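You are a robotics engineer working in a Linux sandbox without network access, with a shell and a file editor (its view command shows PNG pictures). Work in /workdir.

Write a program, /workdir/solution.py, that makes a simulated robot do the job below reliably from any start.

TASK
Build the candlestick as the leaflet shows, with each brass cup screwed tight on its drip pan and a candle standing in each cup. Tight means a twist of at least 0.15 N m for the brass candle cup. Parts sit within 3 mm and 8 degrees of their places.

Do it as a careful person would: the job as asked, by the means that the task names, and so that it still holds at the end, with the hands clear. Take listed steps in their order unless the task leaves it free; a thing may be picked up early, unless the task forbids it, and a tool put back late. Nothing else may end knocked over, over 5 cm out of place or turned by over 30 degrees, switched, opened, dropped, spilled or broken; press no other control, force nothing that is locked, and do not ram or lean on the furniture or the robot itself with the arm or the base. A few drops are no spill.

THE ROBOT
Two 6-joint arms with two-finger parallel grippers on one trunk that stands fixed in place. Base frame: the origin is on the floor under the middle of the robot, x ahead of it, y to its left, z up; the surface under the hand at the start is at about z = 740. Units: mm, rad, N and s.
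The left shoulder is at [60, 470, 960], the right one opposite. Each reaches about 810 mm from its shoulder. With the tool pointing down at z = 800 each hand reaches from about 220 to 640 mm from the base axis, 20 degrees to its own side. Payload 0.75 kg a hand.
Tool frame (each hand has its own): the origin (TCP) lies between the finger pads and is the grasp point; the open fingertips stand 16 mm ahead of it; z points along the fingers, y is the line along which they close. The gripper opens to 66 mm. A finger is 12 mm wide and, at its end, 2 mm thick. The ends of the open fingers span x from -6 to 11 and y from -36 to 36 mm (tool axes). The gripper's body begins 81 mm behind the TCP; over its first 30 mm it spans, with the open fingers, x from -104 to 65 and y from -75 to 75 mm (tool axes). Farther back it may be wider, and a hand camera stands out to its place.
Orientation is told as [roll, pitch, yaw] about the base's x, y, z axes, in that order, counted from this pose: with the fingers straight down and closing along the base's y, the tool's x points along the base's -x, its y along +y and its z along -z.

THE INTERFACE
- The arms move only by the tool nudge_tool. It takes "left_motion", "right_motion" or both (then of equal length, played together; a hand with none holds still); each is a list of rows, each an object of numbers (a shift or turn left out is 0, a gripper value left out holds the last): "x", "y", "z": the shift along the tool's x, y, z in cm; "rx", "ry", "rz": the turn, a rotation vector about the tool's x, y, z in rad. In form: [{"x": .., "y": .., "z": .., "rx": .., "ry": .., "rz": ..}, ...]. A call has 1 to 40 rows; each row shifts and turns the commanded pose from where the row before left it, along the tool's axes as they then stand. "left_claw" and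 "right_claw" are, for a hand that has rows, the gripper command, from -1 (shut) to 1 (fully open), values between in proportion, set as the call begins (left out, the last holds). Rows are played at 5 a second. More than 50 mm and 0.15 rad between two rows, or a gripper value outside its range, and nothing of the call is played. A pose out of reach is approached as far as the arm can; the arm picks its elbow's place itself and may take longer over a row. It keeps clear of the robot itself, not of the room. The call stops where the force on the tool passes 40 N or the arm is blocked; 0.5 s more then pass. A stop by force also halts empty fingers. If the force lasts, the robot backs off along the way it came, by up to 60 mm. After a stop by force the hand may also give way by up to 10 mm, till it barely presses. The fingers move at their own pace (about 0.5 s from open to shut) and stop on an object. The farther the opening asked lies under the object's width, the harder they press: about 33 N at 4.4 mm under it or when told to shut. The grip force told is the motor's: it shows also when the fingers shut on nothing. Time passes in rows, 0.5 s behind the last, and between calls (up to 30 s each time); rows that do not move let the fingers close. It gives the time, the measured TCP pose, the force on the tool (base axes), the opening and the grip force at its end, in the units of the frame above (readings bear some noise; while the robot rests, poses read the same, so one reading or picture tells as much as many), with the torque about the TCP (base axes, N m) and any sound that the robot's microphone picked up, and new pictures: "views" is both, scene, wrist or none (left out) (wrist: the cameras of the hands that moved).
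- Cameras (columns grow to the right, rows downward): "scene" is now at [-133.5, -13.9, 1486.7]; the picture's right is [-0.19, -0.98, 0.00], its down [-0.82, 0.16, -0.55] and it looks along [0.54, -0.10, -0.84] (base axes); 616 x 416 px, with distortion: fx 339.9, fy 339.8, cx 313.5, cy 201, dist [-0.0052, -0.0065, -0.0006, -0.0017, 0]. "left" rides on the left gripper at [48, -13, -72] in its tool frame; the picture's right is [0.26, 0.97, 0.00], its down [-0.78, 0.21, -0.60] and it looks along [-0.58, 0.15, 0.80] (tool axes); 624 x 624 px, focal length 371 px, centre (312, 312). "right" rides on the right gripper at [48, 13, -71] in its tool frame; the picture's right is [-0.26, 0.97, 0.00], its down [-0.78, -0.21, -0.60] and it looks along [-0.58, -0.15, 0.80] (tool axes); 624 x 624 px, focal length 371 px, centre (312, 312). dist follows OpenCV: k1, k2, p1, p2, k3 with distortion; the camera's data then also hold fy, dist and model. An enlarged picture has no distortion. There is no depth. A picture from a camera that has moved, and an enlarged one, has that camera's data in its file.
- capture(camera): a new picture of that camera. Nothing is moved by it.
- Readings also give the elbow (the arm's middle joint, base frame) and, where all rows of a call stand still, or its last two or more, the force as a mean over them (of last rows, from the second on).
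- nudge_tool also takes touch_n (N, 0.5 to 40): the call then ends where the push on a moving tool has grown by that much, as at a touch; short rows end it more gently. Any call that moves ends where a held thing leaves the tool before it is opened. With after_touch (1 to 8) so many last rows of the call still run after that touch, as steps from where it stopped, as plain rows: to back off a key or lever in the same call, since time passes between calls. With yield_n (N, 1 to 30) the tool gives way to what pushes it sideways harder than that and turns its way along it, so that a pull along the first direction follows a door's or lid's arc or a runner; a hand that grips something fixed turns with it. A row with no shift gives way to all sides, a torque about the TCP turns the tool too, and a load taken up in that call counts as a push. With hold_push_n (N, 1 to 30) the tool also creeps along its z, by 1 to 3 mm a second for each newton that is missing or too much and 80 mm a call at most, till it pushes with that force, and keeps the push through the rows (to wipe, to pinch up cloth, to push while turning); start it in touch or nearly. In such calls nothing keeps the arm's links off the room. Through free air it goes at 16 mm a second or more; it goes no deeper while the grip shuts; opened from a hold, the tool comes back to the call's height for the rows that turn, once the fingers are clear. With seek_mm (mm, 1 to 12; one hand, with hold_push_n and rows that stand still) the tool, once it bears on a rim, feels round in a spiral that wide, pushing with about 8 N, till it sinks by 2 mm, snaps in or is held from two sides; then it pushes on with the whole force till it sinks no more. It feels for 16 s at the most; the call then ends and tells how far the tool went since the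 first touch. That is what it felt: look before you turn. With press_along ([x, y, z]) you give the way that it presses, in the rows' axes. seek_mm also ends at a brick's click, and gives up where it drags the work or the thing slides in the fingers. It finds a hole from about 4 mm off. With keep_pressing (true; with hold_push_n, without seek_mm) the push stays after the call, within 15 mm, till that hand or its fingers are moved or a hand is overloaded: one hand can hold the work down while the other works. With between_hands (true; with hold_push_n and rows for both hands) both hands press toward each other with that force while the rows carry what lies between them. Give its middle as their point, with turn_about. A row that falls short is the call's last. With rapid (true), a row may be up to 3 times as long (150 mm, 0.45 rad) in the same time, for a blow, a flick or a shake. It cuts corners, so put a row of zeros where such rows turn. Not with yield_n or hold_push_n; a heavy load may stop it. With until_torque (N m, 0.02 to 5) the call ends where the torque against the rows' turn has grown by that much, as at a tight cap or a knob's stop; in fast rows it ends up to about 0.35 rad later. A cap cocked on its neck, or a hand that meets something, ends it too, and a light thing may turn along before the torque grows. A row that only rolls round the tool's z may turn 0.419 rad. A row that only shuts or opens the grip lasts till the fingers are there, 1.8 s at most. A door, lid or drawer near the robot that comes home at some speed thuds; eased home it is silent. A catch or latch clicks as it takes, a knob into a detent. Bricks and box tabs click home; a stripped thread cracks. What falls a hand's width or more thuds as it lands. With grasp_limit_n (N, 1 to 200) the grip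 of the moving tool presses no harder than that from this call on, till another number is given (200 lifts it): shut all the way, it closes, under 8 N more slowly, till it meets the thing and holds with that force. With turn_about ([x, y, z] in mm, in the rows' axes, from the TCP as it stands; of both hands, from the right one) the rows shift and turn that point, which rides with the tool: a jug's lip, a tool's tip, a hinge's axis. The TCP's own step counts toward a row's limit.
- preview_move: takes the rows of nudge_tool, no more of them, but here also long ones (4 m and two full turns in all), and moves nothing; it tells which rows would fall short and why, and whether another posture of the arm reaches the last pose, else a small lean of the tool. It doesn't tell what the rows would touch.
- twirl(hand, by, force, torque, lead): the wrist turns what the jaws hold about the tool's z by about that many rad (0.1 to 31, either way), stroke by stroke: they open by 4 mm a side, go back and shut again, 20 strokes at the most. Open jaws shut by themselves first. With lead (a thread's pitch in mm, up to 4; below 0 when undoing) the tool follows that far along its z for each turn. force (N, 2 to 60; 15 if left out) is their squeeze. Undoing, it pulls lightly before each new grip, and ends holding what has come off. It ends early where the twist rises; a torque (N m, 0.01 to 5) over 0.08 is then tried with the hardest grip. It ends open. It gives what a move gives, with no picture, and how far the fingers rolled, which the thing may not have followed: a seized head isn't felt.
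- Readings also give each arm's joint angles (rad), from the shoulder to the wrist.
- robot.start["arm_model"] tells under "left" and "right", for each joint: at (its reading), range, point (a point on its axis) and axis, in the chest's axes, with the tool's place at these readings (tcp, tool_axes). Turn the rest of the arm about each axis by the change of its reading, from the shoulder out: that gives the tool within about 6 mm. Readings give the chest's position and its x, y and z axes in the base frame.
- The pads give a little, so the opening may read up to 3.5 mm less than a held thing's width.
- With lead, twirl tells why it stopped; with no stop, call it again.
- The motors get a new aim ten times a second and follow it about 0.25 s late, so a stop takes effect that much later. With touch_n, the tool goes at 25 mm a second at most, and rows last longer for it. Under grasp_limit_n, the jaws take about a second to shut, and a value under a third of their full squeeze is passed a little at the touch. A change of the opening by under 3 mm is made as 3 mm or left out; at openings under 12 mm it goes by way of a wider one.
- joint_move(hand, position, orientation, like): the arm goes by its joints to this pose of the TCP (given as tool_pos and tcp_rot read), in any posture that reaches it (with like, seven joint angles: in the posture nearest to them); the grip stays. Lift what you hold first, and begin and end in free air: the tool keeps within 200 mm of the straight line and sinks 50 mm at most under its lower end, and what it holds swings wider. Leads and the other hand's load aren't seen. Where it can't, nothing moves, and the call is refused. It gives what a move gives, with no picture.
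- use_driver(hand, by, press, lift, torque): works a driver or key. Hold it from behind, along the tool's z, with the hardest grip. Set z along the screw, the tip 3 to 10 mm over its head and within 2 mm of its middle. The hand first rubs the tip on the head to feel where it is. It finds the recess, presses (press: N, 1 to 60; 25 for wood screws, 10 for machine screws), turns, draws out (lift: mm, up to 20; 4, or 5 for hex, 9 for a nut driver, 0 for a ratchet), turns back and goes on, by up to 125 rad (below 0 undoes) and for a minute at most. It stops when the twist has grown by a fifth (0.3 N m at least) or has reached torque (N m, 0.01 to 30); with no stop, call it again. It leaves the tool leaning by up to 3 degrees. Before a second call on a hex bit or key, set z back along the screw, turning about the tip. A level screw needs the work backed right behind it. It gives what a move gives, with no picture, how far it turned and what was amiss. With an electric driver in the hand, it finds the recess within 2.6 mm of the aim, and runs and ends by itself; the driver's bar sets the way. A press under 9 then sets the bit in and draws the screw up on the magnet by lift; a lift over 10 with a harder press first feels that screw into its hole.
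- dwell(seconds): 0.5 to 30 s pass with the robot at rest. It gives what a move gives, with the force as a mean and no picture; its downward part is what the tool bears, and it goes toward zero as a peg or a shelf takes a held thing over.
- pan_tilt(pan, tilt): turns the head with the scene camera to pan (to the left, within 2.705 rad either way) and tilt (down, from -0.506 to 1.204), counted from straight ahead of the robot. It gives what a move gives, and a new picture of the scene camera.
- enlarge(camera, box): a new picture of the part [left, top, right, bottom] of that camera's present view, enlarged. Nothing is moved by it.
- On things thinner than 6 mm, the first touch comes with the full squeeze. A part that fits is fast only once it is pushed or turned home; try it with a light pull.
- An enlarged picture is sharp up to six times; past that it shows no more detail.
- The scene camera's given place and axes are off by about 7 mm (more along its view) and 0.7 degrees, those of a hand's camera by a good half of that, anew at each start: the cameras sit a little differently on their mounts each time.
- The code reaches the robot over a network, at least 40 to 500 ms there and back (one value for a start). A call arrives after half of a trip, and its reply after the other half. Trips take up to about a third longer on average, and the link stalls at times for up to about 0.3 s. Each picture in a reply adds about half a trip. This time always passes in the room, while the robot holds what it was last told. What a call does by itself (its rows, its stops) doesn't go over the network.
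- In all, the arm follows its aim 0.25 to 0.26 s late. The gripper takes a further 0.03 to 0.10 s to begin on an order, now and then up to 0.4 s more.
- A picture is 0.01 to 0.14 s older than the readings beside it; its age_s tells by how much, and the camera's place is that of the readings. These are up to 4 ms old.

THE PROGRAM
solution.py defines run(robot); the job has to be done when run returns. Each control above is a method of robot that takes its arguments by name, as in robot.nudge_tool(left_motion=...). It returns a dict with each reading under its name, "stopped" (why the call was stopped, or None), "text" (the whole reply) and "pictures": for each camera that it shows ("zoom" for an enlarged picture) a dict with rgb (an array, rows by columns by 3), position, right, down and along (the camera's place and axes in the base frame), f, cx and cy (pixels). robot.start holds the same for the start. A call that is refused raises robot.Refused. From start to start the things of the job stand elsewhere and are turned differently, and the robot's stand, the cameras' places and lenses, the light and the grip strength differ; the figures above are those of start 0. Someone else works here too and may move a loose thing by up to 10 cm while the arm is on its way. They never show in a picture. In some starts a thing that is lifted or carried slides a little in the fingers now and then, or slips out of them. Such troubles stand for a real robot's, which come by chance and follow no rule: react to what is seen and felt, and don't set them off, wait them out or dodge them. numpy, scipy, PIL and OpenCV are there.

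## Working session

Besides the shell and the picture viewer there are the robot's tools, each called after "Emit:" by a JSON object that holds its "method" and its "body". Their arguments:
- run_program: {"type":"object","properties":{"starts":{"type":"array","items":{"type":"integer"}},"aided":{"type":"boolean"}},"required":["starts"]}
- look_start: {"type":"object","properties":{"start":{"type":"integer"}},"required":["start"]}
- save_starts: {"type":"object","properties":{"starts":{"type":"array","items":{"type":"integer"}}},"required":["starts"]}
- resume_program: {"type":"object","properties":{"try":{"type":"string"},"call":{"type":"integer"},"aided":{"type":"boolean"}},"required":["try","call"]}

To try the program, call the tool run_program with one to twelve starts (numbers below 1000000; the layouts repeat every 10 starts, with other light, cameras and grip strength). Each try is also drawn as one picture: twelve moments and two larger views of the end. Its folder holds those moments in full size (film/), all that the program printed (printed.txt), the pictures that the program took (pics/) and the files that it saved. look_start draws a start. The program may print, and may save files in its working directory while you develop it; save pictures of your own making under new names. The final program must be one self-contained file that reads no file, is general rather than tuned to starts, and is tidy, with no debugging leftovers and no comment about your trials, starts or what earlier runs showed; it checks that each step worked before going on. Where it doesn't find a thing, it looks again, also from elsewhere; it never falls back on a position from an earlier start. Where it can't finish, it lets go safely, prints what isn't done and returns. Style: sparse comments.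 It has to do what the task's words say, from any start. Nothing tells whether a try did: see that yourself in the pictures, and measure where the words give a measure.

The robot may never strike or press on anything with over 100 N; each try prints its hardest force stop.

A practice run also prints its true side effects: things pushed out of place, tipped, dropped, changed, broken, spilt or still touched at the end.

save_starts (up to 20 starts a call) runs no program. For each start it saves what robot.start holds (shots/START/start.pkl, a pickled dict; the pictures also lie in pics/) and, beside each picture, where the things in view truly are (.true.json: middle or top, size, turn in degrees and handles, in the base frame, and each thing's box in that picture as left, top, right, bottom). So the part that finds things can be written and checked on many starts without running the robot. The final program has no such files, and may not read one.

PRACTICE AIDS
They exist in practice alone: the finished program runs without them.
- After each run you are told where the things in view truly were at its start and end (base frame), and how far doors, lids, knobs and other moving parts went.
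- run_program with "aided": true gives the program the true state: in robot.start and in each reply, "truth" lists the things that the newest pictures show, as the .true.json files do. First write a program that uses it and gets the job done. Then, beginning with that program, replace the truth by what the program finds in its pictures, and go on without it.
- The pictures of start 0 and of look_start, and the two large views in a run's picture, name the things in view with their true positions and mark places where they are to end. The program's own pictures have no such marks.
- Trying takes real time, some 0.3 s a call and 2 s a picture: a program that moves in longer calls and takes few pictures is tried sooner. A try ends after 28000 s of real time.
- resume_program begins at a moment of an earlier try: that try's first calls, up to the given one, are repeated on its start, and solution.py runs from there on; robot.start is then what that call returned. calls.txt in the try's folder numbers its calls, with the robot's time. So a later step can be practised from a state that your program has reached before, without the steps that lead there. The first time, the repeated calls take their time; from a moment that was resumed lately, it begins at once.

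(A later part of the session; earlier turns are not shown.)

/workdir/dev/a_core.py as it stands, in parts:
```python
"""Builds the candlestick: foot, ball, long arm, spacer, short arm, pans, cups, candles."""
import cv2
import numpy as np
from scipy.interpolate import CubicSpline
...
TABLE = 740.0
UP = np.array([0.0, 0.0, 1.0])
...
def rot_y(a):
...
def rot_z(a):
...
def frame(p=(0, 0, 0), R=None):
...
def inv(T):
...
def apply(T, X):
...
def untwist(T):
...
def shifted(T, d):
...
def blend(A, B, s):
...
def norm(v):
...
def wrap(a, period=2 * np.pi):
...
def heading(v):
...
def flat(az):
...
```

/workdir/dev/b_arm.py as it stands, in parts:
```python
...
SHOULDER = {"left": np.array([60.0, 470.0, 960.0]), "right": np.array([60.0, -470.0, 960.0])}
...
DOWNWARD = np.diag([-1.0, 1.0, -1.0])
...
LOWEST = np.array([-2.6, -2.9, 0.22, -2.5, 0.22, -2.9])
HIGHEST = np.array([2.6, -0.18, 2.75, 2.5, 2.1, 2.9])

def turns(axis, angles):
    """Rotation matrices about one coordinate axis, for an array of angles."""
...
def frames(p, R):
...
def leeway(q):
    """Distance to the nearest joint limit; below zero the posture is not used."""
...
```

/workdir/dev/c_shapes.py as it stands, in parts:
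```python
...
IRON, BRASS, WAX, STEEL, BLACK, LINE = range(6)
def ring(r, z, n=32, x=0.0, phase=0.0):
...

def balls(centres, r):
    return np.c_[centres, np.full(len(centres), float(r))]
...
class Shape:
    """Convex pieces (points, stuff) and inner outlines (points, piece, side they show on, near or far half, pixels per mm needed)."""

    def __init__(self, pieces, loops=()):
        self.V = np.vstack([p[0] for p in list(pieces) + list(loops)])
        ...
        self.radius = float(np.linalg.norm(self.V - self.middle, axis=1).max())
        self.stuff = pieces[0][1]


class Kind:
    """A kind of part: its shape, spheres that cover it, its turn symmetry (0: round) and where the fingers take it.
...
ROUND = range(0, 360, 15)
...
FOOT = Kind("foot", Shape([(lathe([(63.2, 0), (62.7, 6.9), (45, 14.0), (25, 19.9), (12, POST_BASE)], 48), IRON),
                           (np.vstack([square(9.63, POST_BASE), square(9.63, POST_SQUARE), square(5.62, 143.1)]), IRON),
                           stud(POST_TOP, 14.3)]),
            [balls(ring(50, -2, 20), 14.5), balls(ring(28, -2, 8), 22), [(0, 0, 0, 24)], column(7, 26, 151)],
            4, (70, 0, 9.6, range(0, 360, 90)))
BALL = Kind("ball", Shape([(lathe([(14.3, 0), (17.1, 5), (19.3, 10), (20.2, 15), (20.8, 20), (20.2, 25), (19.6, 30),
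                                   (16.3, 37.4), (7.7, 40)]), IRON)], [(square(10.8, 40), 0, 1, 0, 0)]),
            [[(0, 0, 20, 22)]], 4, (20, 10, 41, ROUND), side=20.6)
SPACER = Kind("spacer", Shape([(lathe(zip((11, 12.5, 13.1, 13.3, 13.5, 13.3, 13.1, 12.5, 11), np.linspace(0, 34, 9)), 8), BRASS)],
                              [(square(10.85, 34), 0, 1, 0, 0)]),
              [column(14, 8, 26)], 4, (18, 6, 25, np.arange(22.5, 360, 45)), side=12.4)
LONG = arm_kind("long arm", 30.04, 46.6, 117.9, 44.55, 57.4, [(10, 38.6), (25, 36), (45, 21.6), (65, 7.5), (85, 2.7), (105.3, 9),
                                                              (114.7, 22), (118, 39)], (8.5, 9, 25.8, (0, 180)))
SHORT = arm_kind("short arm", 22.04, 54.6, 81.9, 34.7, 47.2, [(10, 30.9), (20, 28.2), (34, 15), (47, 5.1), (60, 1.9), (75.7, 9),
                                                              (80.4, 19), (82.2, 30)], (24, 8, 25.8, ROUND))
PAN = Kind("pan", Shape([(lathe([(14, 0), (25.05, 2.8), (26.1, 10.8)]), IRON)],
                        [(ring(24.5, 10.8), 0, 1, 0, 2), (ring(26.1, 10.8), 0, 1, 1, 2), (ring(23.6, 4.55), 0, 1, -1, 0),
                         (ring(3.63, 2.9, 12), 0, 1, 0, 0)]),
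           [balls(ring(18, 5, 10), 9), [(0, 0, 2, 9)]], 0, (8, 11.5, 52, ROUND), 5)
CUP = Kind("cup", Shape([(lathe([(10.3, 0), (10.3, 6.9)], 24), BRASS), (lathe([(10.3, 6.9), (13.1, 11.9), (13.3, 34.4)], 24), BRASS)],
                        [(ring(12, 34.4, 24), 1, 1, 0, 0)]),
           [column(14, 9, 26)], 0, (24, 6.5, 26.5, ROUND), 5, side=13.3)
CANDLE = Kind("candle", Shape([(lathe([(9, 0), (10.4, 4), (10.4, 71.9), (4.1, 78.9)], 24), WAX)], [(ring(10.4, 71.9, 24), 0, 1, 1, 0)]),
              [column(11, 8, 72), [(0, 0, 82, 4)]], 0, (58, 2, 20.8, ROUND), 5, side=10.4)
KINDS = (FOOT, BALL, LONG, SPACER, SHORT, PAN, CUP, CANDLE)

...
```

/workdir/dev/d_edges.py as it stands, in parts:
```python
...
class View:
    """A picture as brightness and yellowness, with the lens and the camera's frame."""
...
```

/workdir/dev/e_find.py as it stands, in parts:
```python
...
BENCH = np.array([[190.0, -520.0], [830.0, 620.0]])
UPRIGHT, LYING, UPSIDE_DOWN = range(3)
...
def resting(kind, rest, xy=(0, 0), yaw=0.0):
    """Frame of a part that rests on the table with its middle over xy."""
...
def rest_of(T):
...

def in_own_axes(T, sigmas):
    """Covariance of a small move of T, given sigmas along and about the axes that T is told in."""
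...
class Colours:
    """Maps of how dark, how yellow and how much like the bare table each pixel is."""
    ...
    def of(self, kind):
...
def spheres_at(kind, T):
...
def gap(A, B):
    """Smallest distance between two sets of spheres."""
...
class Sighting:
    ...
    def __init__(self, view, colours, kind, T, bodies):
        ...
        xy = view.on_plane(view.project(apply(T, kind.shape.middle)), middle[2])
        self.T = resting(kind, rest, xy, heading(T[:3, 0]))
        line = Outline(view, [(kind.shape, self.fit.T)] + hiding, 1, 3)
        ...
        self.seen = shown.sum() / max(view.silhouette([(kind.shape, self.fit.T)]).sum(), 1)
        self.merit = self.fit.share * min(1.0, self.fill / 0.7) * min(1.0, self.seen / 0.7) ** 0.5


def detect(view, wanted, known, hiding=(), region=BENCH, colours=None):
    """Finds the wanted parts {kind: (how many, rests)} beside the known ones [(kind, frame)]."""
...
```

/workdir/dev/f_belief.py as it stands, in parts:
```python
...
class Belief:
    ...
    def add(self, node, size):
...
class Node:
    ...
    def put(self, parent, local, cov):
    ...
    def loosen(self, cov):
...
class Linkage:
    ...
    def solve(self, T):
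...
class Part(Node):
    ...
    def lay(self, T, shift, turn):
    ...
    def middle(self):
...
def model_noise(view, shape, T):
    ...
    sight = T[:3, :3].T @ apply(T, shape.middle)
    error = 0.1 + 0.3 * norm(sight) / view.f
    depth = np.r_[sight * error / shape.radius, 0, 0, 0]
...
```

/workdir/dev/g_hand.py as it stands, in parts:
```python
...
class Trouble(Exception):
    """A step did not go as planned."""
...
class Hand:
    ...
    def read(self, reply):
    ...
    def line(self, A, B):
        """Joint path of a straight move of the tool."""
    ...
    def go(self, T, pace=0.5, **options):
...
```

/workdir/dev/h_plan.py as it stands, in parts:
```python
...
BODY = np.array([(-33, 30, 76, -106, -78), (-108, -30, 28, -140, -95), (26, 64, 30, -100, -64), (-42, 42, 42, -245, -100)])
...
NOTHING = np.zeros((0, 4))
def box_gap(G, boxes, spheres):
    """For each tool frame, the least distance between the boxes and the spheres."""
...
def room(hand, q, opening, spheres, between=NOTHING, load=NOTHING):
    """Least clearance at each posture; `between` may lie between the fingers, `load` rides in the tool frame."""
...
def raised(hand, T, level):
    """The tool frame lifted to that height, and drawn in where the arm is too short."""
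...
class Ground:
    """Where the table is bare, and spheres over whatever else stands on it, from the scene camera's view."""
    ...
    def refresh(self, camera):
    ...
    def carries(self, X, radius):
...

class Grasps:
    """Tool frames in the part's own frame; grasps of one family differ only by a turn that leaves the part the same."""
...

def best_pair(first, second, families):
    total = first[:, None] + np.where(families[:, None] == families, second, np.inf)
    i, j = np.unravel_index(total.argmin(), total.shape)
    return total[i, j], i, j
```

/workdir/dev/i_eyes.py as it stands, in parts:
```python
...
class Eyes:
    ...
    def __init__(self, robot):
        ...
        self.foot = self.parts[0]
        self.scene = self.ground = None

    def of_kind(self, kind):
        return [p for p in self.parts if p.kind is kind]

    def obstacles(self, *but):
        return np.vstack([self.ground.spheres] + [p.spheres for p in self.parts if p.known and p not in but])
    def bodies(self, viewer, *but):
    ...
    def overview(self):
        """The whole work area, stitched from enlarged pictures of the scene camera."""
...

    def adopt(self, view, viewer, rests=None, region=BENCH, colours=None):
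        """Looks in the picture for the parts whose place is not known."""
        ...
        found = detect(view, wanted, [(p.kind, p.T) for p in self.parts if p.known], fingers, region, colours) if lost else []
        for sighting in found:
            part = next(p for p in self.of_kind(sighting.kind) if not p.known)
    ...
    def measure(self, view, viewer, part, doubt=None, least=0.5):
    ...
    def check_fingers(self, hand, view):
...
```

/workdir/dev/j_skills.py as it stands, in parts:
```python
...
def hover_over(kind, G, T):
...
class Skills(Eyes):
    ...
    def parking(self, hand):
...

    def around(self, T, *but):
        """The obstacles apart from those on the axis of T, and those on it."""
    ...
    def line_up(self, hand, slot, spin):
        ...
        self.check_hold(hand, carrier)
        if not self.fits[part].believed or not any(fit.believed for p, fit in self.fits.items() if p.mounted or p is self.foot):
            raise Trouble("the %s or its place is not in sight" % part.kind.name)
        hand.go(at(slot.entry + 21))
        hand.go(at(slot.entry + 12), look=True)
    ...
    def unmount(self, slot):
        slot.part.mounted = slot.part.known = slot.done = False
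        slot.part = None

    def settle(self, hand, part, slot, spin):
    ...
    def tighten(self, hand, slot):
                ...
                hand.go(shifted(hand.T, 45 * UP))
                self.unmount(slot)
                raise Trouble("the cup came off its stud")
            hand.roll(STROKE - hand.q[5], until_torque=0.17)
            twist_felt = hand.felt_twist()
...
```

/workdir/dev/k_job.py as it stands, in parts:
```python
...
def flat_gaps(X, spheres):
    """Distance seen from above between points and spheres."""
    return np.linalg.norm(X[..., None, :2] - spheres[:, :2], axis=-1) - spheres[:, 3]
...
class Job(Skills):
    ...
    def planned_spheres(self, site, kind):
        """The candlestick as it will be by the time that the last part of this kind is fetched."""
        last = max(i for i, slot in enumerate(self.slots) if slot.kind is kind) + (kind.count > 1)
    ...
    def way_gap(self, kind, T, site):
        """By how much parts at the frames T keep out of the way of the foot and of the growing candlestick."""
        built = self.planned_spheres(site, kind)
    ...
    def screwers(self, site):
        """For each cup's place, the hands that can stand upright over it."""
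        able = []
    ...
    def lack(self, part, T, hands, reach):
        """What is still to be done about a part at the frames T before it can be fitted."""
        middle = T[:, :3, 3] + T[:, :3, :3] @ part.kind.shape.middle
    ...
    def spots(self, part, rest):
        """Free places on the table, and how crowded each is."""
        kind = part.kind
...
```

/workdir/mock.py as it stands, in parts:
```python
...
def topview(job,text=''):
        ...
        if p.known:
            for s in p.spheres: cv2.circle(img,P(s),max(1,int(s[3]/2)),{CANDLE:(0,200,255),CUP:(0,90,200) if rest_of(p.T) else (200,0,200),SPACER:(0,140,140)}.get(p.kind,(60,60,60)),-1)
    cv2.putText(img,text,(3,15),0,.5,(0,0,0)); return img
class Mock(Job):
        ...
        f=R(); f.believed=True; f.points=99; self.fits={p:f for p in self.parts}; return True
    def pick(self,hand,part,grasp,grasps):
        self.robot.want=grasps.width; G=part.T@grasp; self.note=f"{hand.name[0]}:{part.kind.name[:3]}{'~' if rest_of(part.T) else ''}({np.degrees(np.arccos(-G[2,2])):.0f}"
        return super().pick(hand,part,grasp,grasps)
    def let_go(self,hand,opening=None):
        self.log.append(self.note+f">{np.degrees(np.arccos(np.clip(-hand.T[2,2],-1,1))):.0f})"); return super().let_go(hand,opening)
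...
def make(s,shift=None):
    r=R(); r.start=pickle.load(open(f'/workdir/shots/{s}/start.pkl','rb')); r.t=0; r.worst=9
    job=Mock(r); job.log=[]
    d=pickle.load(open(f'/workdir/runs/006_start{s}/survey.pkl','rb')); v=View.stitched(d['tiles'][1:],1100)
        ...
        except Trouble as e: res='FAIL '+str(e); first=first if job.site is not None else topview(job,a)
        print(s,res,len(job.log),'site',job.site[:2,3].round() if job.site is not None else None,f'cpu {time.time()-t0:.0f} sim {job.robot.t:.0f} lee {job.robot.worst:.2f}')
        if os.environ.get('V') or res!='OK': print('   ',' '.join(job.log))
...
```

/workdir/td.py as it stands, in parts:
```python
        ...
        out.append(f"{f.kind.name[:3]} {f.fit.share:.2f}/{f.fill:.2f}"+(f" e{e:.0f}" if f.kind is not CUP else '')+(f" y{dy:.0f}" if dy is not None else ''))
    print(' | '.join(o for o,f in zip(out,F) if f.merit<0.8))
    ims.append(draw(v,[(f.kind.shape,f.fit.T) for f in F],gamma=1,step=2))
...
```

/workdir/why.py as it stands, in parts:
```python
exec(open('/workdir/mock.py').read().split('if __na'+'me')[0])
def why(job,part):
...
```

View /workdir/m.png

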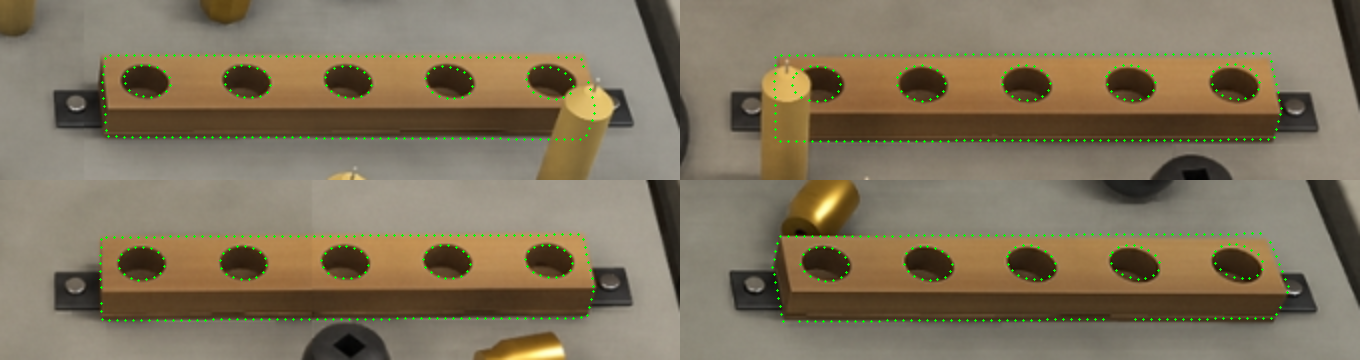

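```bash
cd /workdir; cp -r dev dev_bak1; python3 - <<'E'
def sub(p,*pairs):
    s=open(p).read()
    for a,b in pairs:
        assert a in s,(p,a)
        s=s.replace(a,b)
    open(p,'w').write(s)
def between(p,a,b):
    s=open(p).read(); i=s.index(a); return s[i:s.index(b,i)] if b else s[i:]
sub('dev/a_core.py',('import cv2\n','from collections import namedtuple\nfrom functools import lru_cache\n\nimport cv2\n'))
sub('dev/b_arm.py',('2.6, -0.18,','2.6, -0.17,'))
sub('dev/c_shapes.py',
("def balls(centres, r):","def grid(xs, ys, zs):\n    return np.array([(x, y, z) for x in xs for y in ys for z in zs], float)\n\n\ndef balls(centres, r):"),
("KINDS = (FOOT, BALL, LONG, SPACER, SHORT, PAN, CUP, CANDLE)",
'''RACK = Kind("rack", Shape([(grid((-114.5, 114.5), (-17.8, 17.8), (0, 20)), WAX)]
                          + [(grid((s * 114.5, s * 136.5), (-12, 12), (0, 3)), IRON) for s in (1, -1)],
                          [(ring(11.2, 20, 16, x), 0, 1, 0, 0) for x in range(-96, 97, 48)], roughness=1.2),
            [balls(grid(np.linspace(-108.5, 108.5, 21), (-11.8, 11.8), (5, 14)), 6), balls(grid(np.linspace(-108.5, 108.5, 15), [0], [14]), 6),
             balls(grid((-131, -120, 120, 131), (-6, 6), [-1]), 7)], 2, None)
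KINDS = (FOOT, BALL, LONG, SPACER, SHORT, PAN, CUP, CANDLE, RACK)'''),
("def __init__(self, pieces, loops=()):","def __init__(self, pieces, loops=(), roughness=0.1):"),
("        self.stuff = pieces[0][1]\n","        self.stuff, self.roughness = pieces[0][1], roughness\n"))
sub('dev/f_belief.py',("error = 0.1 + 0.3","error = shape.roughness + 0.3"))
sub('dev/e_find.py',
("def in_own_axes(",'''def yaw_of(T):
    return heading(T[:3, 2]) - np.pi / 2 if rest_of(T) == LYING else heading(T[:3, 0])


def rested(kind, T):
    return resting(kind, rest_of(T), apply(T, kind.shape.middle), yaw_of(T))


def in_own_axes('''),
("self.T = resting(kind, rest, xy, heading(T[:3, 0]))","self.T = resting(kind, rest, xy, yaw_of(T))"),
("min(1.0, self.seen / 0.7) ** 0.5\n","min(1.0, self.seen / 0.7) ** 0.5 * (0.85 if rest == UPSIDE_DOWN else 1)\n"))
p='dev/h_plan.py'
sub(p,(between(p,'class Grasps:','def best_pair'),'''Grasp = namedtuple("Grasp", "G height width opening")


class Grasps:
    """Tool frames in the part's own frame; grasps of one family differ only by a turn that leaves the part the same."""

    def __init__(self, kind, spins, leans, heights, ahead, width, margin, roll=0.0):
        self.width, self.opening = width, min(width + margin, 66)
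        table = grid(spins, sorted({s * lean for lean in leans for s in (1, -1)}), heights)
        R = turns(2, np.radians(table[:, 0])) @ turns(1, np.radians(table[:, 1])) @ DOWNWARD @ rot_z(roll)
        G = frames(UP * table[:, 2:] - ahead * R[..., 2], R)
        clear = box_gap(G, BODY, kind.spheres) > 5
        self.G, self.table = G[clear], table[clear]

    def __getitem__(self, i):
        return Grasp(self.G[i], self.table[i, 2], self.width, self.opening)

    @lru_cache(None)
    def families(self, symmetry):
        keys = np.c_[self.table[:, 0] % (360 / symmetry) if symmetry else 0 * self.table[:, 0], self.table[:, 1:]]
        return np.unique(keys, axis=0, return_inverse=True)[1].ravel()


@lru_cache(None)
def grasp_sets(kind, rest):
    """The usual grasps, then those for far or cramped places."""
    height, ahead, width, spins = kind.grip
    if kind is FOOT:
        return [Grasps(kind, spins, (20, 28, 36, 44, 50), (60, 75, 90), ahead, width, 26)]
    if rest == UPRIGHT:
        fine = np.arange(0, 360, 7.5) if len(spins) > 8 else np.add.outer(spins, (-7, 0, 7)).ravel()
        heights = (height, height + {CANDLE: 8, CUP: 4, SPACER: 5}.get(kind, 0))
        return [Grasps(kind, spins, (0, 10, 20, 28, 36, 44, 50, 56), [height], ahead, width, 17),
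                Grasps(kind, fine, (0, 6, 12, 18, 24, 29) + tuple(range(33, 61, 3)), set(heights), ahead, width, 10)]
    if rest == UPSIDE_DOWN:
        return [Grasps(kind, spins, (124, 130, 136), [kind.height / 2], ahead, width, 17)]
    spins, ahead = spins if kind.symmetry == 2 else ROUND, max(ahead, 19.8 - kind.side)
    sets = [Grasps(kind, spins, (44, 50, 56, 62, 75, 90, 105, 120), [height], ahead, width, 17),
            Grasps(kind, spins, range(48, 140, 6), (0.7 * height, height, 1.17 * height), ahead, width, 9)]
    if kind in (CUP, SPACER):
        sets.append(Grasps(kind, range(0, 360, 6), [90], [kind.height / 2], ahead, kind.height, 12, np.pi / 2))
    return sets


def rate(hand, G, opening, spheres, hover, between=NOTHING, wanted=True, lenience=0.0):
    """Cost of working at each tool frame, coming from `hover` away; infinite where it can't be done."""
    cost = np.full(len(G), np.inf)
    tilt = np.arccos(np.clip(-G[:, 2, 2], -1, 1))
    index = np.flatnonzero(wanted & (tilt < 1.1 + lenience) & (np.abs(G[:, 2, 1]) < 0.2 + 0.05 * lenience))
    G, tilt = G[index], tilt[index]
    q, above = hand.solve(G), hand.solve(frames(G[:, :3, 3] + np.broadcast_to(hover, (len(cost), 3))[index], G[:, :3, :3]))
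    spare = np.minimum(leeway(q), leeway(above)) + 0.012 * lenience
    ok = (spare > 0) & (np.abs(q - above).max(1) < 0.8 + lenience)
    if ok.any():
        gaps = room(hand, np.vstack([q[ok], above[ok]]), opening, spheres, between).reshape(2, -1).min(0) + 2 * lenience
        glance = np.arccos(np.clip(0.58 * G[ok, 2, 0] - 0.8 * G[ok, 2, 2], -1, 1))
        cost[index[ok]] = np.where(gaps > 2.5, (tilt[ok] / 0.7) ** 2 + 2 * np.maximum(glance - 0.65, 0) ** 2 + 0.04 / (spare[ok] + 0.03)
                                   + (9 / np.maximum(gaps, 2.5)) ** 1.5, np.inf)
    return cost


'''),
(between(p,'def best_pair',None),'''def best_pair(first, second, families):
    """The cheapest two grasps of one family: their cost and their indices."""
    least = np.full(families.max() + 1, np.inf)
    np.minimum.at(least, families, second)
    i = (first + least[families]).argmin()
    return first[i] + least[families[i]], i, np.where(families == families[i], second, np.inf).argmin()
'''))
p='dev/j_skills.py'
sub(p,(between(p,'    def pick(','    def around('),'''    def pick(self, hand, part, grasp):
        """Takes the part and lifts it; false if it turns out to lie otherwise than planned."""
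        planned = part.T
        hover = hover_over(part.kind, planned @ grasp.G, planned)
        self.travel(hand, shifted(planned @ grasp.G, hover), grasp.opening, look=True)
        if not self.look(hand, part):
            self.lose(part, "is not where it was")
        change, G = untwist(inv(planned) @ part.T), part.T @ grasp.G
        if norm(change[:3]) > 8 or norm(change[3:]) > 0.17 or rate(hand, G[None], grasp.opening, self.obstacles(part), hover, lenience=1) > 99:
            return False
        if norm((hand.T[:3, 3] - hover - G[:3, 3])[:2]) > 4:
            hand.go(shifted(G, 0.8 * hover))
        held_at = apply(inv(grasp.G), UP * grasp.height)
        if grasp.opening < grasp.width + 13:
            hand.go(shifted(G, 0.55 * hover))
            hand.sink(held_at, apply(G, held_at) + 0.4 * hover, 4.5, 0.9)
        else:
            hand.go(shifted(G, 9 * UP))
        hand.sink(held_at, apply(G, held_at), 4.5, 0.9)
        if not -4 < hand.grip(0) - grasp.width < 2.5:
            hand.grip(grasp.opening)
            part.loosen(in_own_axes(part.T, (4, 4, 0, 0, 0, 0.1 * bool(part.kind.symmetry))))
            part.turn_known = False
            raise Trouble("the fingers did not shut on the %s" % part.kind.name)
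        local, hand.origin = inv(hand.T) @ part.T, part.T
        local[1, 3] -= apply(local, UP * grasp.height)[1]
        part.put(hand.tool, local, in_own_axes(local, (1.0, 0.3, 1.0, 0.012, 0.035, 0.03)))
        hand.held, hand.grasp, hand.unloaded = part, grasp, hand.trim.copy()
        if part.kind is not FOOT:
            hand.go(shifted(hand.T, 30 * UP))
        return True

    def feel_hold(self, hand):
        part = hand.held
        if hand.width < hand.grasp.width - 6:
            part.put(None, part.T, np.zeros((6, 6)))
            hand.held, hand.trim = None, hand.unloaded
            self.lose(part, "slipped out of the fingers")

    def check_hold(self, hand, *sought):
        self.feel_hold(hand)
        hand.held.loosen(in_own_axes(hand.held.local, (0.3, 0.05, 0.3, 0.003, 0.015, 0.003)))
        return self.look(hand, hand.held, *sought)

    def let_go(self, hand, opening=None):
        part, T = hand.held, hand.held.T
        hand.grip(opening or hand.grasp.opening - 1)
        hand.held, hand.trim = None, hand.unloaded
        return part, T

    def set_down(self, hand, goal):
        part = hand.held
        self.travel(hand, shifted(goal @ inv(part.local), 24 * UP), look=True)
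        self.check_hold(hand)
        G = goal @ inv(part.local)
        hand.go(shifted(G, 8 * UP))
        hand.sink(np.zeros(3), G[:3, 3] - 1.0 * UP, give=4)
        self.leave(hand)

    def leave(self, hand):
        """Opens the fingers on a part that stands on the table, and sees that it does."""
        part, T = self.let_go(hand)
        G = hand.T
        part.lay(rested(part.kind, T), 1.5, 0.04)
        hand.go(shifted(G, hover_over(part.kind, G, part.T)), look=True)
        if not self.look(hand, part):
            self.lose(part, "did not stay where it was put")

    def retreat(self, hand):
        """Lifts the hand, and what it holds, clear of whatever is right under it."""
        low = hand.held.spheres if hand.held else balls([hand.T[:3, 3]], 16)
        below = self.around(hand.held.T if hand.held else hand.T, hand.held)[1]
        lift = (below @ (0, 0, 1, 1)).max(initial=TABLE + 20) + 15 - (low @ (0, 0, 1, -1)).min()
        if lift > 0:
            hand.go(raised(hand, hand.T, hand.T[2, 3] + lift))

'''),
('''        if not self.fits[part].believed or not any(fit.believed for p, fit in self.fits.items() if p.mounted or p is self.foot):
            raise Trouble("the %s or its place is not in sight" % part.kind.name)
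''','''        if not any(fit.believed for p, fit in self.fits.items() if p.mounted or p is self.foot):
            self.doubtful = True
            raise Trouble("the candlestick is not where it was")
        if not self.fits[part].believed:
            raise Trouble("the %s is not seen in the fingers" % part.kind.name)
'''),
('''        slot.part.mounted = slot.part.known = slot.done = False
        slot.part = None
''','''        part, slot.part, slot.done = slot.part, None, False
        part.put(None, part.T, np.zeros((6, 6)))
        part.mounted = False
        return part
'''),
('''                self.unmount(slot)
                raise Trouble("the cup came off its stud")
''','''                self.lose(self.unmount(slot), "came off its stud")
'''))
p='dev/i_eyes.py'
sub(p,("        self.scene = self.ground = None\n","        self.scene = self.ground = None\n        self.missed, self.doubtful = [], False\n"),
("    def obstacles(self",'''    def lose(self, part, how):
        part.known = False
        self.missed.append((part.kind, part.T))
        raise Trouble("the %s %s" % (part.kind.name, how))

    def obstacles(self'''),
(between(p,'    def adopt(','        for sighting in found'),'''    def adopt(self, view, viewer, anyhow=False, region=BENCH, colours=None):
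        """Looks in the picture for the parts whose place is not known, resting as usual or anyhow."""
        lost = [p for p in self.parts if not p.known and not (anyhow and p.kind is RACK)]
        wanted = {p.kind: (sum(o.kind is p.kind for o in lost), rests_of(p.kind, anyhow)) for p in lost}
        fingers = [b for b in self.bodies(viewer) if b[0].stuff == BLACK]
        phantoms = [(kind, T) for kind, T in self.missed if sum(k is kind and norm((F - T)[:3, 3]) < 8 for k, F in self.missed) == 2]
        found = detect(view, wanted, [(p.kind, p.T) for p in self.parts if p.known] + phantoms, fingers, region, colours) if lost else []
'''))
sub('dev/e_find.py',("def yaw_of(T):",'''def rests_of(kind, anyhow):
    if not anyhow:
        return [LYING if kind is CUP else UPRIGHT]
    return [UPRIGHT] + [LYING] * bool(kind.side) + [UPSIDE_DOWN] * (kind in (PAN, CUP))


def yaw_of(T):'''))
E
cat > dev/k_plan.py <<'E'

# ---------------------------------------------------------------- choosing the next move

class Move:
    """A part is taken with a grasp and set down at `goal`, or fitted into `slot`, turned by `goal`."""

    def __init__(self, cost, hand=None, part=None, grasp=None, goal=None, slot=None):
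        self.cost, self.hand, self.part, self.grasp, self.goal, self.slot = cost, hand, part, grasp, goal, slot

    def __bool__(self):
        return bool(np.isfinite(self.cost))

    def __lt__(self, other):
        return self.cost < other.cost


NO_MOVE = Move(np.inf)


def flat_gaps(X, spheres):
    """Distance seen from above between points and spheres."""
    return np.linalg.norm(X[..., None, :2] - spheres[:, :2], axis=-1) - spheres[:, 3]


def reach_of(hand, X):
    return np.linalg.norm(np.asarray(X)[..., :2] - SHOULDER[hand.name][:2], axis=-1)


def placed(T, X):
    """The points X for each of the frames T."""
    return T[:, None, :3, 3] + np.atleast_2d(X)[:, :3] @ T[:, :3, :3].transpose(0, 2, 1)


class Planner(Skills):
    def __init__(self, robot):
        super().__init__(robot)
        self.site, self.reserved, self.unrest = None, {}, 0.0
        self.random = np.random.default_rng(0)

    def loose(self, *kinds):
        return [p for kind in kinds or (LONG, SHORT, CANDLE, BALL, SPACER, PAN, CUP) for p in self.of_kind(kind) if p.known and not p.mounted]

    def pick_costs(self, hand, part, grasps, spheres=None):
        G = part.T @ grasps.G
        cost = rate(hand, G, grasps.opening, self.obstacles(part) if spheres is None else spheres, hover_over(part.kind, G, part.T))
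        return cost + self.unrest * self.random.random(len(cost))

    # -- where the candlestick is to stand

    def planned_spheres(self, site, kind):
        """The candlestick as it will be by the time that the last part of this kind is fetched."""
        last = max(i for i, slot in enumerate(self.slots) if slot.kind is kind) + (kind.count > 1)
        return np.vstack([spheres_at(slot.kind, slot.planned(site)) for slot in self.slots[:last]])

    def track_gap(self, kind, T, site):
        """By how much parts at the frames T keep out of the way of the foot and of the growing candlestick."""
        X, margin = placed(T, kind.spheres), kind.spheres[:, 3] + (26 if kind is CANDLE else 12)
        built = self.planned_spheres(site, kind)
        way = built[built[:, 2] - built[:, 3] < TABLE + kind.height + 45][::2]
        if not self.slots[0].done:
            way = np.vstack([way, balls(np.linspace(self.foot.T[:3, 3], site[:3, 3], 12), 64)])
        return (flat_gaps(X, way).min(2) - margin).min(1)

    def way_gap(self, kind, T, site):
        """The same, with room for the hand that fetches them."""
        built = self.planned_spheres(site, kind)
        grip = TABLE + apply(resting(kind, UPRIGHT), UP * (kind.grip[0] + kind.grip[1]))[2] - TABLE
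        access = np.where(built[:, 2] + built[:, 3] > grip + 62, 78, 30 + kind.grip[2] / 2)
        return np.minimum(self.track_gap(kind, T, site), (flat_gaps(placed(T, kind.shape.middle)[:, 0], built) - access).min(1))

    def screwers(self, site):
        """For each cup's place, the hands that can stand upright over it."""
        able = {}
        for slot in self.slots:
            if slot.kind is CUP:
                X = apply(slot.planned(site), UP * (slot.entry + 30.5 + 24))
                G = [frame(X, rot_z(heading(X - SHOULDER[hand.name])) @ DOWNWARD) for hand in self.hands]
                able[slot] = [hand for hand, T in zip(self.hands, G) if hand.solve(T)[2] > (0.25 if self.slots[0].done else 0.38)]
        return able

    def sites(self):
        """Places and turns for the foot from which every stud is within a hand's reach, the likeliest first."""
        cups = np.array([p.middle for p in self.loose(CUP)]).reshape(-1, 3)
        nearer = [(reach_of(hand, cups) < reach_of(other, cups) + 40).sum() for hand, other in (self.hands, self.hands[::-1])]
        rated = []
        for x, y, turn in grid(range(300, 406, 15), range(-100, 101, 25), np.radians(range(-90, 90, 15))):
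            site = frame((x, y, TABLE), rot_z(heading(self.foot.T[:3, 0]) + turn))
            studs = np.array([slot.planned(site)[:3, 3] for slot in self.slots if slot.kind is CUP])
            able = list(self.screwers(site).values())
            if all(able) and studs[:, 0].min() > 240 and self.ground.carries(site[:3, 3], 72):
                strain = sum((np.maximum(reach_of(hand, studs) - 560, 0) ** 2).sum() for hand in self.hands) / 120 ** 2
                handed = sum(max(able.count([hand]) - n, 0) for hand, n in zip(self.hands, nearer))
                blocking = sum(self.way_gap(p.kind, p.T[None], site)[0] < 0 for p in self.loose() if p.kind is not CUP)
                if gap(self.planned_spheres(site, CANDLE), self.obstacles(self.foot, *self.loose())) > 15:
                    rated.append((strain + 1.2 * handed + blocking + (wrap(turn, np.pi / 2) / 0.6) ** 2, site))
        kept = []
        for _, site in sorted(rated, key=lambda r: r[0]):
            if all(norm((site - K)[:2, 3]) > 28 or abs(wrap(heading(site[:3, 0]) - heading(K[:3, 0]), np.pi)) > 0.5 for K in kept):
                kept.append(site)
        return kept

    def choose_site(self):
        """Takes the site for which the whole job comes out cheapest on paper."""
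        best, hits = (np.inf, None), 0
        for site in self.sites()[:24]:
            if hits < 5 and self.drags(site, self.obstacles(self.foot, *self.loose())):
                cost = self.rehearse(site, best[0] + 12)
                best, hits = min(best, (cost, site), key=lambda b: b[0]), hits + np.isfinite(cost)
        if best[1] is None:
            raise Trouble("no place is found for the foot from which the job can be done")
        self.site, self.reserved = best[1], {}

    def rehearse(self, site, budget=400.0, standing=False):
        """The cost of the rest of the job, with the moves made only on paper."""
        saved = [(thing, dict(vars(thing))) for thing in self.parts + self.slots + [self]]
        self.site, self.reserved, total = site, {}, 0.0
        self.slots[0].done |= standing
        try:
            while not all(slot.done for slot in self.slots):
                move = self.plan()
                total += move.cost + 3
                if total + 3 * sum(not slot.done for slot in self.slots[1:]) > min(budget, 400):
                    return np.inf
                part, slot = move.part, move.slot
                if part is self.foot:
                    part.local, slot.done = site, True
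                elif slot:
                    part.parent, part.local, part.mounted = slot.carrier.part, slot.local @ frame(R=move.goal), True
                    slot.part, slot.done = part, True
                else:
                    part.local = rested(part.kind, move.goal)
            return total
        finally:
            for thing, state in saved:
                vars(thing).update(state)

    def drag_way(self, site):
        start = self.foot.T
        goal = site @ frame(R=rot_z(np.pi / 2 * np.round(heading(site[:3, :3].T @ start[:3, 0]) / (np.pi / 2))))
        return np.array([blend(start, goal, s) for s in np.linspace(0, 1, 9)])

    def drags(self, site, spheres):
        """The ways of sliding the foot to the site, the best first."""
        grasps, way, moves = grasp_sets(FOOT, UPRIGHT)[0], self.drag_way(site), []
        for hand in self.hands:
            G = way[:, None] @ grasps.G
            q = hand.solve(G)
            spare = leeway(q).min(0)
            cost = np.where((spare > 0.02) & (np.abs(np.diff(q, axis=0)).max((0, 2)) < 0.45), 0.1 / (spare + 0.03), np.inf)
            cost += (grasps.table[:, 2] / 60) ** 2 + self.unrest * self.random.random(len(cost))
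            for step in (0, 8, 4, 2, 6):
                hover = hover_over(FOOT, G[step], way[step]) * (step in (0, 8))
                cost += 0.2 * rate(hand, G[step], grasps.opening, spheres, hover, wanted=np.isfinite(cost))
            moves += [Move(cost[i], hand, self.foot, grasps[i], way, self.slots[0]) for i in np.flatnonzero(np.isfinite(cost))]
        return sorted(moves)

    # -- clearing the site, standing cups up, bringing parts nearer

    def hands_for(self, part):
        """The hands that may fit the part; a cup has to stand where its hand can take it upright."""
        if part.kind is not CUP:
            return self.hands
        able = [hands for slot, hands in self.screwers(self.site).items() if slot.part is None]
        cups = sorted(self.loose(CUP), key=lambda p: -p.middle[1])
        for hand, order in zip(self.hands, (cups, cups[::-1])):
            if order.index(part) < able.count([hand]):
                return [hand]
        return [hand for hand in self.hands if any(hand in hands for hands in able)] or self.hands

    def lack(self, part, T, hands, reach):
        """What is still to be done about a part at the frames T before it can be fitted."""
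        beyond = np.min([reach_of(hand, placed(T, part.kind.shape.middle)[:, 0]) for hand in hands], 0) - reach
        lack = np.maximum(3.0 * (self.way_gap(part.kind, T, self.site) < 0), np.where(beyond > 0, 3.5 + beyond / 100, 0))
        return np.where(T[:, 2, 2] < -0.7, 12.0, np.where(T[:, 2, 2] < 0.7, 8.0, lack))

    def spots(self, part, rest):
        """Free places on the table, and how crowded each is."""
        kind, spheres = part.kind, self.obstacles(part)
        kept_free = [S for p, (T, S) in self.reserved.items() if p is not part and norm(p.T - T) < 15]
        X = grid(np.arange(235, 680, 18), np.arange(-430, 470, 18), [TABLE])
        X = X[self.ground.carries(X, 34) & (cKDTree(spheres[:, :2]).query(X[:, :2])[0] > 38)
              & (np.min([reach_of(h, X) for h in self.hands], 0) > 230) & (np.linalg.norm((X - part.middle)[:, :2], axis=1) > 25 * (rest == rest_of(part.T) == UPRIGHT))]
        yaws = np.arange(0, np.pi, np.pi / 8) if kind.symmetry == 2 else np.arange(0, 2 * np.pi, np.pi / 4) if rest == LYING else [0]
        poses = np.array([resting(kind, rest, yaw=yaw) for yaw in yaws])
        X = X[::2 if len(yaws) > 1 else 1, None] * (1, 1, 0)
        T = frames(X + poses[:, :3, 3], poses[:, :3, :3]).reshape(-1, 4, 4)
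        S = kind.spheres[::3] if len(kind.spheres) > 12 else kind.spheres
        points, tall = placed(T, S), spheres[:, 2] + spheres[:, 3] > TABLE + 50
        gaps = np.min([cKDTree(spheres[m, :2]).query(points[..., :2])[0] - extra for m, extra in ((~tall, 10), (tall, 18))], 0) - S[:, 3]
        ok = (gaps.min(1) > (14 if kind.symmetry == 2 else 22)) & self.ground.carries(points, 14).all(1)
        for room_needed in kept_free:
            ok &= (flat_gaps(points, room_needed).min(2) - S[:, 3]).min(1) > 0
        return T[ok], 2.5 * np.exp(-gaps.min(1)[ok] / 30) + 0.6 * ~self.ground.carries(T[ok, :3, 3], 65)

    def relay(self, part, hands, reach, sets, forced=False):
        """The best move that leaves the part better placed on the table."""
        kind, rest_now, best = part.kind, rest_of(part.T), NO_MOVE
        picks = [(hand, grasps, self.pick_costs(hand, part, grasps)) for grasps in grasp_sets(kind, rest_now)[sets] for hand in self.hands]
        picks = [pick for pick in picks if np.isfinite(pick[2]).any()]
        spheres, now = self.obstacles(part), max(self.lack(part, part.T[None], hands, reach)[0], 7.0 * forced)
        for rest in {UPRIGHT: [UPRIGHT], LYING: [UPRIGHT, LYING], UPSIDE_DOWN: [LYING] * bool(kind.side)}[rest_now]:
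            if best or not picks:
                break
            T, crowding = self.spots(part, rest)
            lack = self.lack(part, T, hands, reach)
            worth = np.where((lack < now - 0.4) | (rest == LYING), lack + crowding, np.inf) + np.linalg.norm(T[:, :3, 3] - part.T[:3, 3], axis=1) / 500
            worth += np.maximum(np.min([reach_of(hand, T[:, :3, 3]) for hand in hands], 0) - 520, 0) / 100
            if rest == LYING:
                worth += 3 * (self.track_gap(kind, T, self.site) < 0)
            for hand, grasps, first in picks:
                families = grasps.families(2 * (kind.symmetry == 2))
                wanted = np.isin(families, families[first < first.min() + 1.5 + 3 * (len(families) < 700)])
                tried, hits = np.zeros((0, 4, 4)), 0
                for k in np.argsort(np.where(reach_of(hand, T[:, :3, 3]) < 730, worth, np.inf)):
                    if worth[k] + first.min() >= best.cost or hits > 5 or len(tried) > 90:
                        break
                    if (np.abs(tried - T[k]) * (60, 60, 60, 1)).max((1, 2), initial=0).min(initial=99) < 30:
                        continue
                    tried = np.concatenate([tried, T[k:k + 1]])
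                    G = T[k] @ grasps.G
                    cost, i, j = best_pair(first, rate(hand, G, grasps.opening, spheres, hover_over(kind, G, T[k]), wanted=wanted), families)
                    if rest == LYING and np.isfinite(cost):
                        cost += self.erecting_cost(kind, T[k], spheres, hands)
                    if np.isfinite(cost):
                        best, hits = min(best, Move(cost + worth[k], hand, part, grasps[i], G[j] @ inv(grasps.G[i]))), hits + 1
        return best

    def erecting_cost(self, kind, T, spheres, hands):
        """How well a part that lies at T can be taken for standing it up."""
        grasps = grasp_sets(kind, LYING)[0]
        steep = np.abs(grasps.table[:, 1]) < 60
        return min(rate(h, T @ grasps.G, grasps.opening, spheres, 45 * UP, wanted=steep).min() + 2 * (h not in hands) for h in self.hands)

    def shift(self, part, sets=slice(None)):
        return self.relay(part, self.hands_for(part), 570 if part.kind is CUP else 2000, sets, forced=True)

    def unblock(self, part, tries):
        """Moves a loose part that is in the way of one of the tries: (cost, hand, tool frames, opening)."""
        near, rated = [p for p in self.loose() if p is not part], []
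        for cost, hand, G, opening in tries:
            blockers = [p for p in near if room(hand, hand.solve(G), opening, p.spheres).min() < 4]
            rated.append((cost + 3 * len(blockers), blockers, G))
        tried = set()
        for _, blockers, G in sorted(rated, key=lambda r: r[0]):
            self.reserved[part] = part.T, balls(placed(G, [(0, 0, 0), (0, 0, -90), (-70, 0, -120), (0, 0, -170)]).reshape(-1, 3), 85)
            for blocker in blockers if not tried.intersection(blockers) else ():
                move = self.shift(blocker, slice(1)) or self.shift(blocker, slice(1, None))
                if move:
                    return move
                tried.add(blocker)
        self.reserved.pop(part, None)
        return NO_MOVE

    def free(self, part):
        """Moves a neighbour that keeps the hands from the part."""
        tries, fixed = [], self.obstacles(*self.loose())
        for extra, grasps in enumerate(grasp_sets(part.kind, rest_of(part.T))):
            for hand in self.hands:
                cost = self.pick_costs(hand, part, grasps, fixed)
                for i in np.argsort(cost)[:min(12, np.isfinite(cost).sum())]:
                    G = part.T @ grasps.G[i]
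                    tries.append((cost[i] + 2 * extra, hand, np.array([G, shifted(G, hover_over(part.kind, G, part.T))]), grasps.opening))
        return self.unblock(part, tries)

    def improve(self, wants, forced=False):
        """A move for the first of the wants (part, hands, reach) that can be met, by the plainest means."""
        for sets in (slice(1), slice(1, None), None):
            for part, hands, reach in wants:
                move = self.relay(part, hands, reach, sets, forced) if sets else self.free(part)
                if move:
                    return move
        return NO_MOVE

    def tidy(self):
        """A move towards a clear site with all cups upright, and then the foot's own move."""
        wants = [(p, self.hands_for(p), 570 if p.kind is CUP else 2000) for p in self.loose()]
        wants = [want for want in wants if self.lack(want[0], want[0].T[None], *want[1:])[0] > 0]
        move = self.improve(sorted(wants, key=lambda w: (w[0].kind is CUP) * (1000 * rest_of(w[0].T) + w[0].middle[0])))
        if move or any(self.track_gap(p.kind, p.T[None], self.site)[0] < -5 for p, _, _ in wants):
            return move
        return min(self.drags(self.site, self.obstacles(self.foot)), default=NO_MOVE) or self.unblock(self.foot, [
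            (m.cost, m.hand, m.goal[::2] @ m.grasp.G, m.grasp.opening) for m in self.drags(self.site, self.obstacles(self.foot, *self.loose()))[:12]])

    # -- building

    def place_costs(self, hand, slot, grasps, spheres, between):
        lift = {BALL: 36, LONG: 8}.get(slot.kind, 0)
        return rate(hand, slot.T @ frame(UP * lift) @ grasps.G, grasps.opening, spheres, UP * (slot.entry + 24 - lift), between,
                    np.abs(grasps.table[:, 1]) < (1 if slot.kind is CUP else 46))

    def fitting(self, slots):
        """A move that fills one of these places, or that helps towards it."""
        kind, best, able = slots[0].kind, NO_MOVE, []
        grasps, parts = grasp_sets(kind, UPRIGHT)[0], self.loose(kind)
        picks = [(hand, p, self.pick_costs(hand, p, grasps)) for p in parts if rest_of(p.T) == UPRIGHT for hand in self.hands_for(p)]
        for slot in slots:
            costs = {hand: self.place_costs(hand, slot, grasps, *self.around(slot.T)) for hand in self.hands}
            costs = {hand: cost for hand, cost in costs.items() if np.isfinite(cost).any()}
            able += list(costs)
            for hand, part, first in (pick for pick in picks if pick[0] in costs):
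                cost, i, j = best_pair(first, costs[hand], grasps.families(kind.symmetry))
                order = slot.T[2, 3] / 12 - reach_of(hand, slot.T[:3, 3]) / 40 + 10 * len(costs) * (kind is CUP) + 0.3 * (hand.name in self.parked)
                if np.isfinite(cost) and (not best or cost + order < best_order):
                    on_axis = frame(hand.flange.local[:3, 3] * (1, 1, 0) * (kind is CUP))
                    best = Move(cost, hand, part, grasps[i]._replace(G=grasps.G[i] @ on_axis), (grasps.G[j] @ inv(grasps.G[i]))[:3, :3], slot)
                    best_order = cost + order
        if best:
            return best
        wants = [(p, [hand for hand in self.hands_for(p) if hand in able], 540) for p in parts]
        wants = [want for want in wants if want[1]]
        return self.improve(wants) or self.improve(wants, forced=True) or self.clear_slot(slots, grasps)

    def clear_slot(self, slots, grasps):
        """Moves a loose part that keeps the hands from the candlestick."""
        tries = []
        for slot in slots:
            for hand in self.hands:
                cost = self.place_costs(hand, slot, grasps, *self.around(slot.T, *self.loose()))
                tries += [(cost[i], hand, slot.T @ grasps.G[i:i + 1], grasps.opening) for i in np.argsort(cost)[:min(8, np.isfinite(cost).sum())]]
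        return self.unblock(self.foot, tries)

    def plan(self):
        open_slots = [slot for slot in self.slots if not slot.done]
        return self.tidy() if open_slots[0].kind is FOOT else self.fitting([slot for slot in open_slots if slot.kind is open_slots[0].kind])
E
rm dev/k_job.py; cat > dev/l_job.py <<'E'

# ---------------------------------------------------------------- the job

class Job(Planner):
    def begin(self):
        for hand in self.hands:
            lifted = hand.line(hand.T, raised(hand, hand.T, 1050))
            hand.follow(np.vstack([lifted, hand.solve(self.parking(hand))]))
            self.parked.add(hand.name)
        view = self.overview()
        colours = Colours(view)
        self.adopt(view, self.scene, colours=colours)
        self.ground = Ground(view, colours, self.bodies(self.scene))
        for hand in self.hands:
            self.calibrate(hand)
        if self.lost():
            self.search()
            view = self.survey()
            self.ground = Ground(view, Colours(view), self.bodies(self.scene))

    def calibrate(self, hand):
        side, checks = np.sign(SHOULDER[hand.name][1]), 0
        for x, y, turn, lean in ((400, 130, 0.0, 0.0), (420, 280, 1.3, -0.35), (400, 200, -1.5, -0.4)):
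            X = np.array([x, side * y, 985.0])
            goal = frame(X, rot_z(heading(X - SHOULDER[hand.name]) + side * turn) @ rot_y(lean) @ DOWNWARD)
            self.travel(hand, raised(hand, goal, 985), 44, look=True)
            checks += self.check_fingers(hand, View.of(hand.reply["pictures"][hand.name]))
            self.look(hand)
        if not checks:
            raise Trouble("the %s camera does not see its fingers" % hand.name)

    # -- finding what is lost

    def lost(self):
        return [p for p in self.parts if not p.known and p.kind is not RACK]

    def survey(self):
        """Checks the loose parts with the scene camera, and looks for the lost ones."""
        for hand in self.hands:
            self.park(hand)
        view, before = self.overview(), self.foot.T
        for part in self.loose() + [self.foot] * self.foot.known:
            fit = self.measure(view, self.scene, part, least=0.4)
            part.known = fit.points < 25 or fit.share > 0.25
        self.adopt(view, self.scene, anyhow=True)
        self.keep_turn(before)
        self.doubtful = False
        return view

    def keep_turn(self, T):
        """Of the foot's four like turns, takes the one nearest to T."""
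        quarter = np.pi / 2 * np.round(heading(self.foot.T[:3, :3].T @ T[:3, 0]) / (np.pi / 2))
        if quarter and self.foot.known:
            self.foot.lay(self.foot.T @ frame(R=rot_z(quarter)), 2.0, 0.05)

    def peer(self, X, turn=0.0):
        """Brings a hand's camera over the point; gives that hand."""
        hand = min(self.hands, key=lambda h: reach_of(h, X))
        az = heading(X - SHOULDER[hand.name]) + turn
        above = frame(X * (1, 1, 0) - 80 * flat(az) + UP * TABLE, rot_z(az) @ DOWNWARD)
        self.travel(hand, raised(hand, above, 1010 if self.slots[-5].part else 960), 66, look=True)
        return hand

    def search(self):
        last = [p.middle for p in self.lost() if p.T[2, 3] > 0]
        self.survey()
        places = [(X, turn) for turn in (0, 1.2) for X in last] + [(self.foot.middle, turn) for turn in (-1.2, 1.2) if self.foot.known]
        for X, turn in places + [(X, 0) for X in grid((620, 460, 300), (-330, -110, 110, 330), [TABLE])]:
            if self.lost():
                hand = self.peer(X, turn)
                self.look(hand)
                self.adopt(self.view, hand.camera, True, np.clip([X[:2] - 220, X[:2] + 220], *BENCH))
        if self.lost():
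            raise Trouble("the %s is not found" % self.lost()[0].kind.name)

    # -- working through the leaflet

    def drag(self, hand, way):
        grip = inv(self.foot.local)
        hand.follow(np.vstack([hand.line(a @ grip, b @ grip) for a, b in zip(way, way[1:])]), 0.3, free=False)
        for _ in range(3):
            miss = (way[-1] - self.foot.T)[:3, 3] * (1, 1, 0)
            if norm(miss) > 4:
                hand.step(hand.solve(shifted(hand.T, miss)) - hand.q)
        self.leave(hand)

    def check_site(self):
        """Decides whether the foot stays where it stands, and else where it is to go."""
        if self.site is not None and norm((self.foot.T - self.site)[:2, 3]) < (15 if self.slots[0].done else 25):
            self.keep_turn(self.site)
            if self.slots[0].done or all(self.screwers(self.foot.T).values()) and self.rehearse(self.foot.T, standing=True) < np.inf:
                self.site, self.slots[0].done = self.foot.T, True
        elif self.slots[1].part:
            self.site = self.foot.T
        elif self.site is None or self.slots[0].done:
            self.slots[0].done = False
            self.choose_site()

    def step(self):
        """Does the next piece of work; false when all is done."""
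        for hand in self.hands:
            if self.unrest and hand.name not in self.parked:
                self.recover(hand)
        if self.lost() or self.doubtful:
            self.search()
        if all(slot.done for slot in self.slots):
            return False
        self.ground.refresh(self.scene.T)
        self.check_site()
        move = self.plan()
        if not move:
            self.site = self.site if self.slots[0].done else None
            self.doubtful = True
            raise Trouble("no way is found to go on")
        if self.pick(move.hand, move.part, move.grasp):
            if move.part is self.foot:
                self.drag(move.hand, move.goal)
            elif move.slot is None:
                self.set_down(move.hand, move.goal)
            else:
                (self.screw_on if move.part.kind is CUP else self.fit_on)(move.hand, move.slot, move.goal)
            self.unrest = 0.0
        return True

    def recover(self, hand):
        """Frees a hand after a mishap; what it still holds goes back where it came from."""
        if hand.held is self.foot:
            self.leave(hand)
        if hand.held:
            hand.grip(0)
            self.feel_hold(hand)
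        self.retreat(hand)
        if hand.held:
            self.set_down(hand, hand.origin)
E
python3 - <<'E'
p='/workdir/mock.py'; s=open(p).read()
a=s.index("    def pick(self"); b=s.index("    def let_go(")
s=s[:a]+'''    def pick(self,hand,part,grasp):
        self.robot.want=grasp.width; G=part.T@grasp.G; self.note=f"{hand.name[0]}:{part.kind.name[:3]}{'~' if rest_of(part.T) else ''}{'!' if grasp.opening<grasp.width+13 else ''}({np.degrees(np.arccos(np.clip(-G[2,2],-1,1))):.0f}"
        return super().pick(hand,part,grasp)
    def rehearse(self,*a,**k):
        t=time.process_time(); c=super().rehearse(*a,**k); self.reh.append(f"{c:.0f}/{time.process_time()-t:.0f}s"); return c
'''+s[b:]
s=s.replace("job.log=[]","job.log=[]; job.reh=[]").replace("lee {job.robot.worst:.2f}')","lee {job.robot.worst:.2f}',' '.join(job.reh),flush=True)")
s=s.replace("{CANDLE:(0,200,255),","{RACK:(90,140,190),CANDLE:(0,200,255),")
open(p,'w').write(s)
E
sed -i 's/if f.merit<0.8))/if f.merit<0.8 or f.kind is RACK))/' td.py
export OMP_NUM_THREADS=1 OPENBLAS_NUM_THREADS=1; (python3 td.py 0 1 2 3 4 > a.txt 2>&1 & python3 td.py 5 6 7 8 9 > b.txt 2>&1; wait); cat a.txt b.txt
```

```text
0 21 14.7
rac 0.95/0.89 e-1 | pan 0.72/0.99 e33 | pan 0.58/1.00 e32
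1 21 13.8
rac 0.97/0.88 e-1 | can 0.79/0.94 e7 | pan 0.74/0.99 e20 | pan 0.57/1.00 e13
2 21 14.0
rac 0.98/0.87 e-1 | pan 0.79/0.98 e6 | pan 0.79/0.99 e6 | pan 0.79/0.98 e7
3 21 12.9
rac 0.94/0.88 e-1 | pan 0.78/0.99 e4 | pan 0.78/0.98 e1 | pan 0.78/0.98 e4
4 21 15.4
rac 0.96/0.87 e-1 | pan 0.73/0.98 e6
5 21 14.6
rac 0.92/0.87 e-1 | pan 0.77/0.97 e15
6 21 14.0
rac 0.97/0.86 e-1 | pan 0.80/0.98 e17 | pan 0.79/0.98 e19 | pan 0.78/0.98 e22 | pan 0.77/0.97 e23
7 21 14.2
rac 1.00/0.86 e-1 | pan 0.79/0.98 e29 | pan 0.78/0.98 e28
8 21 13.7
rac 0.99/0.87 e-1 | cup 0.78/0.96 | pan 0.68/0.98 e10 | pan 0.59/0.99 e10
9 21 15.4
rac 0.97/0.87 e-1
```

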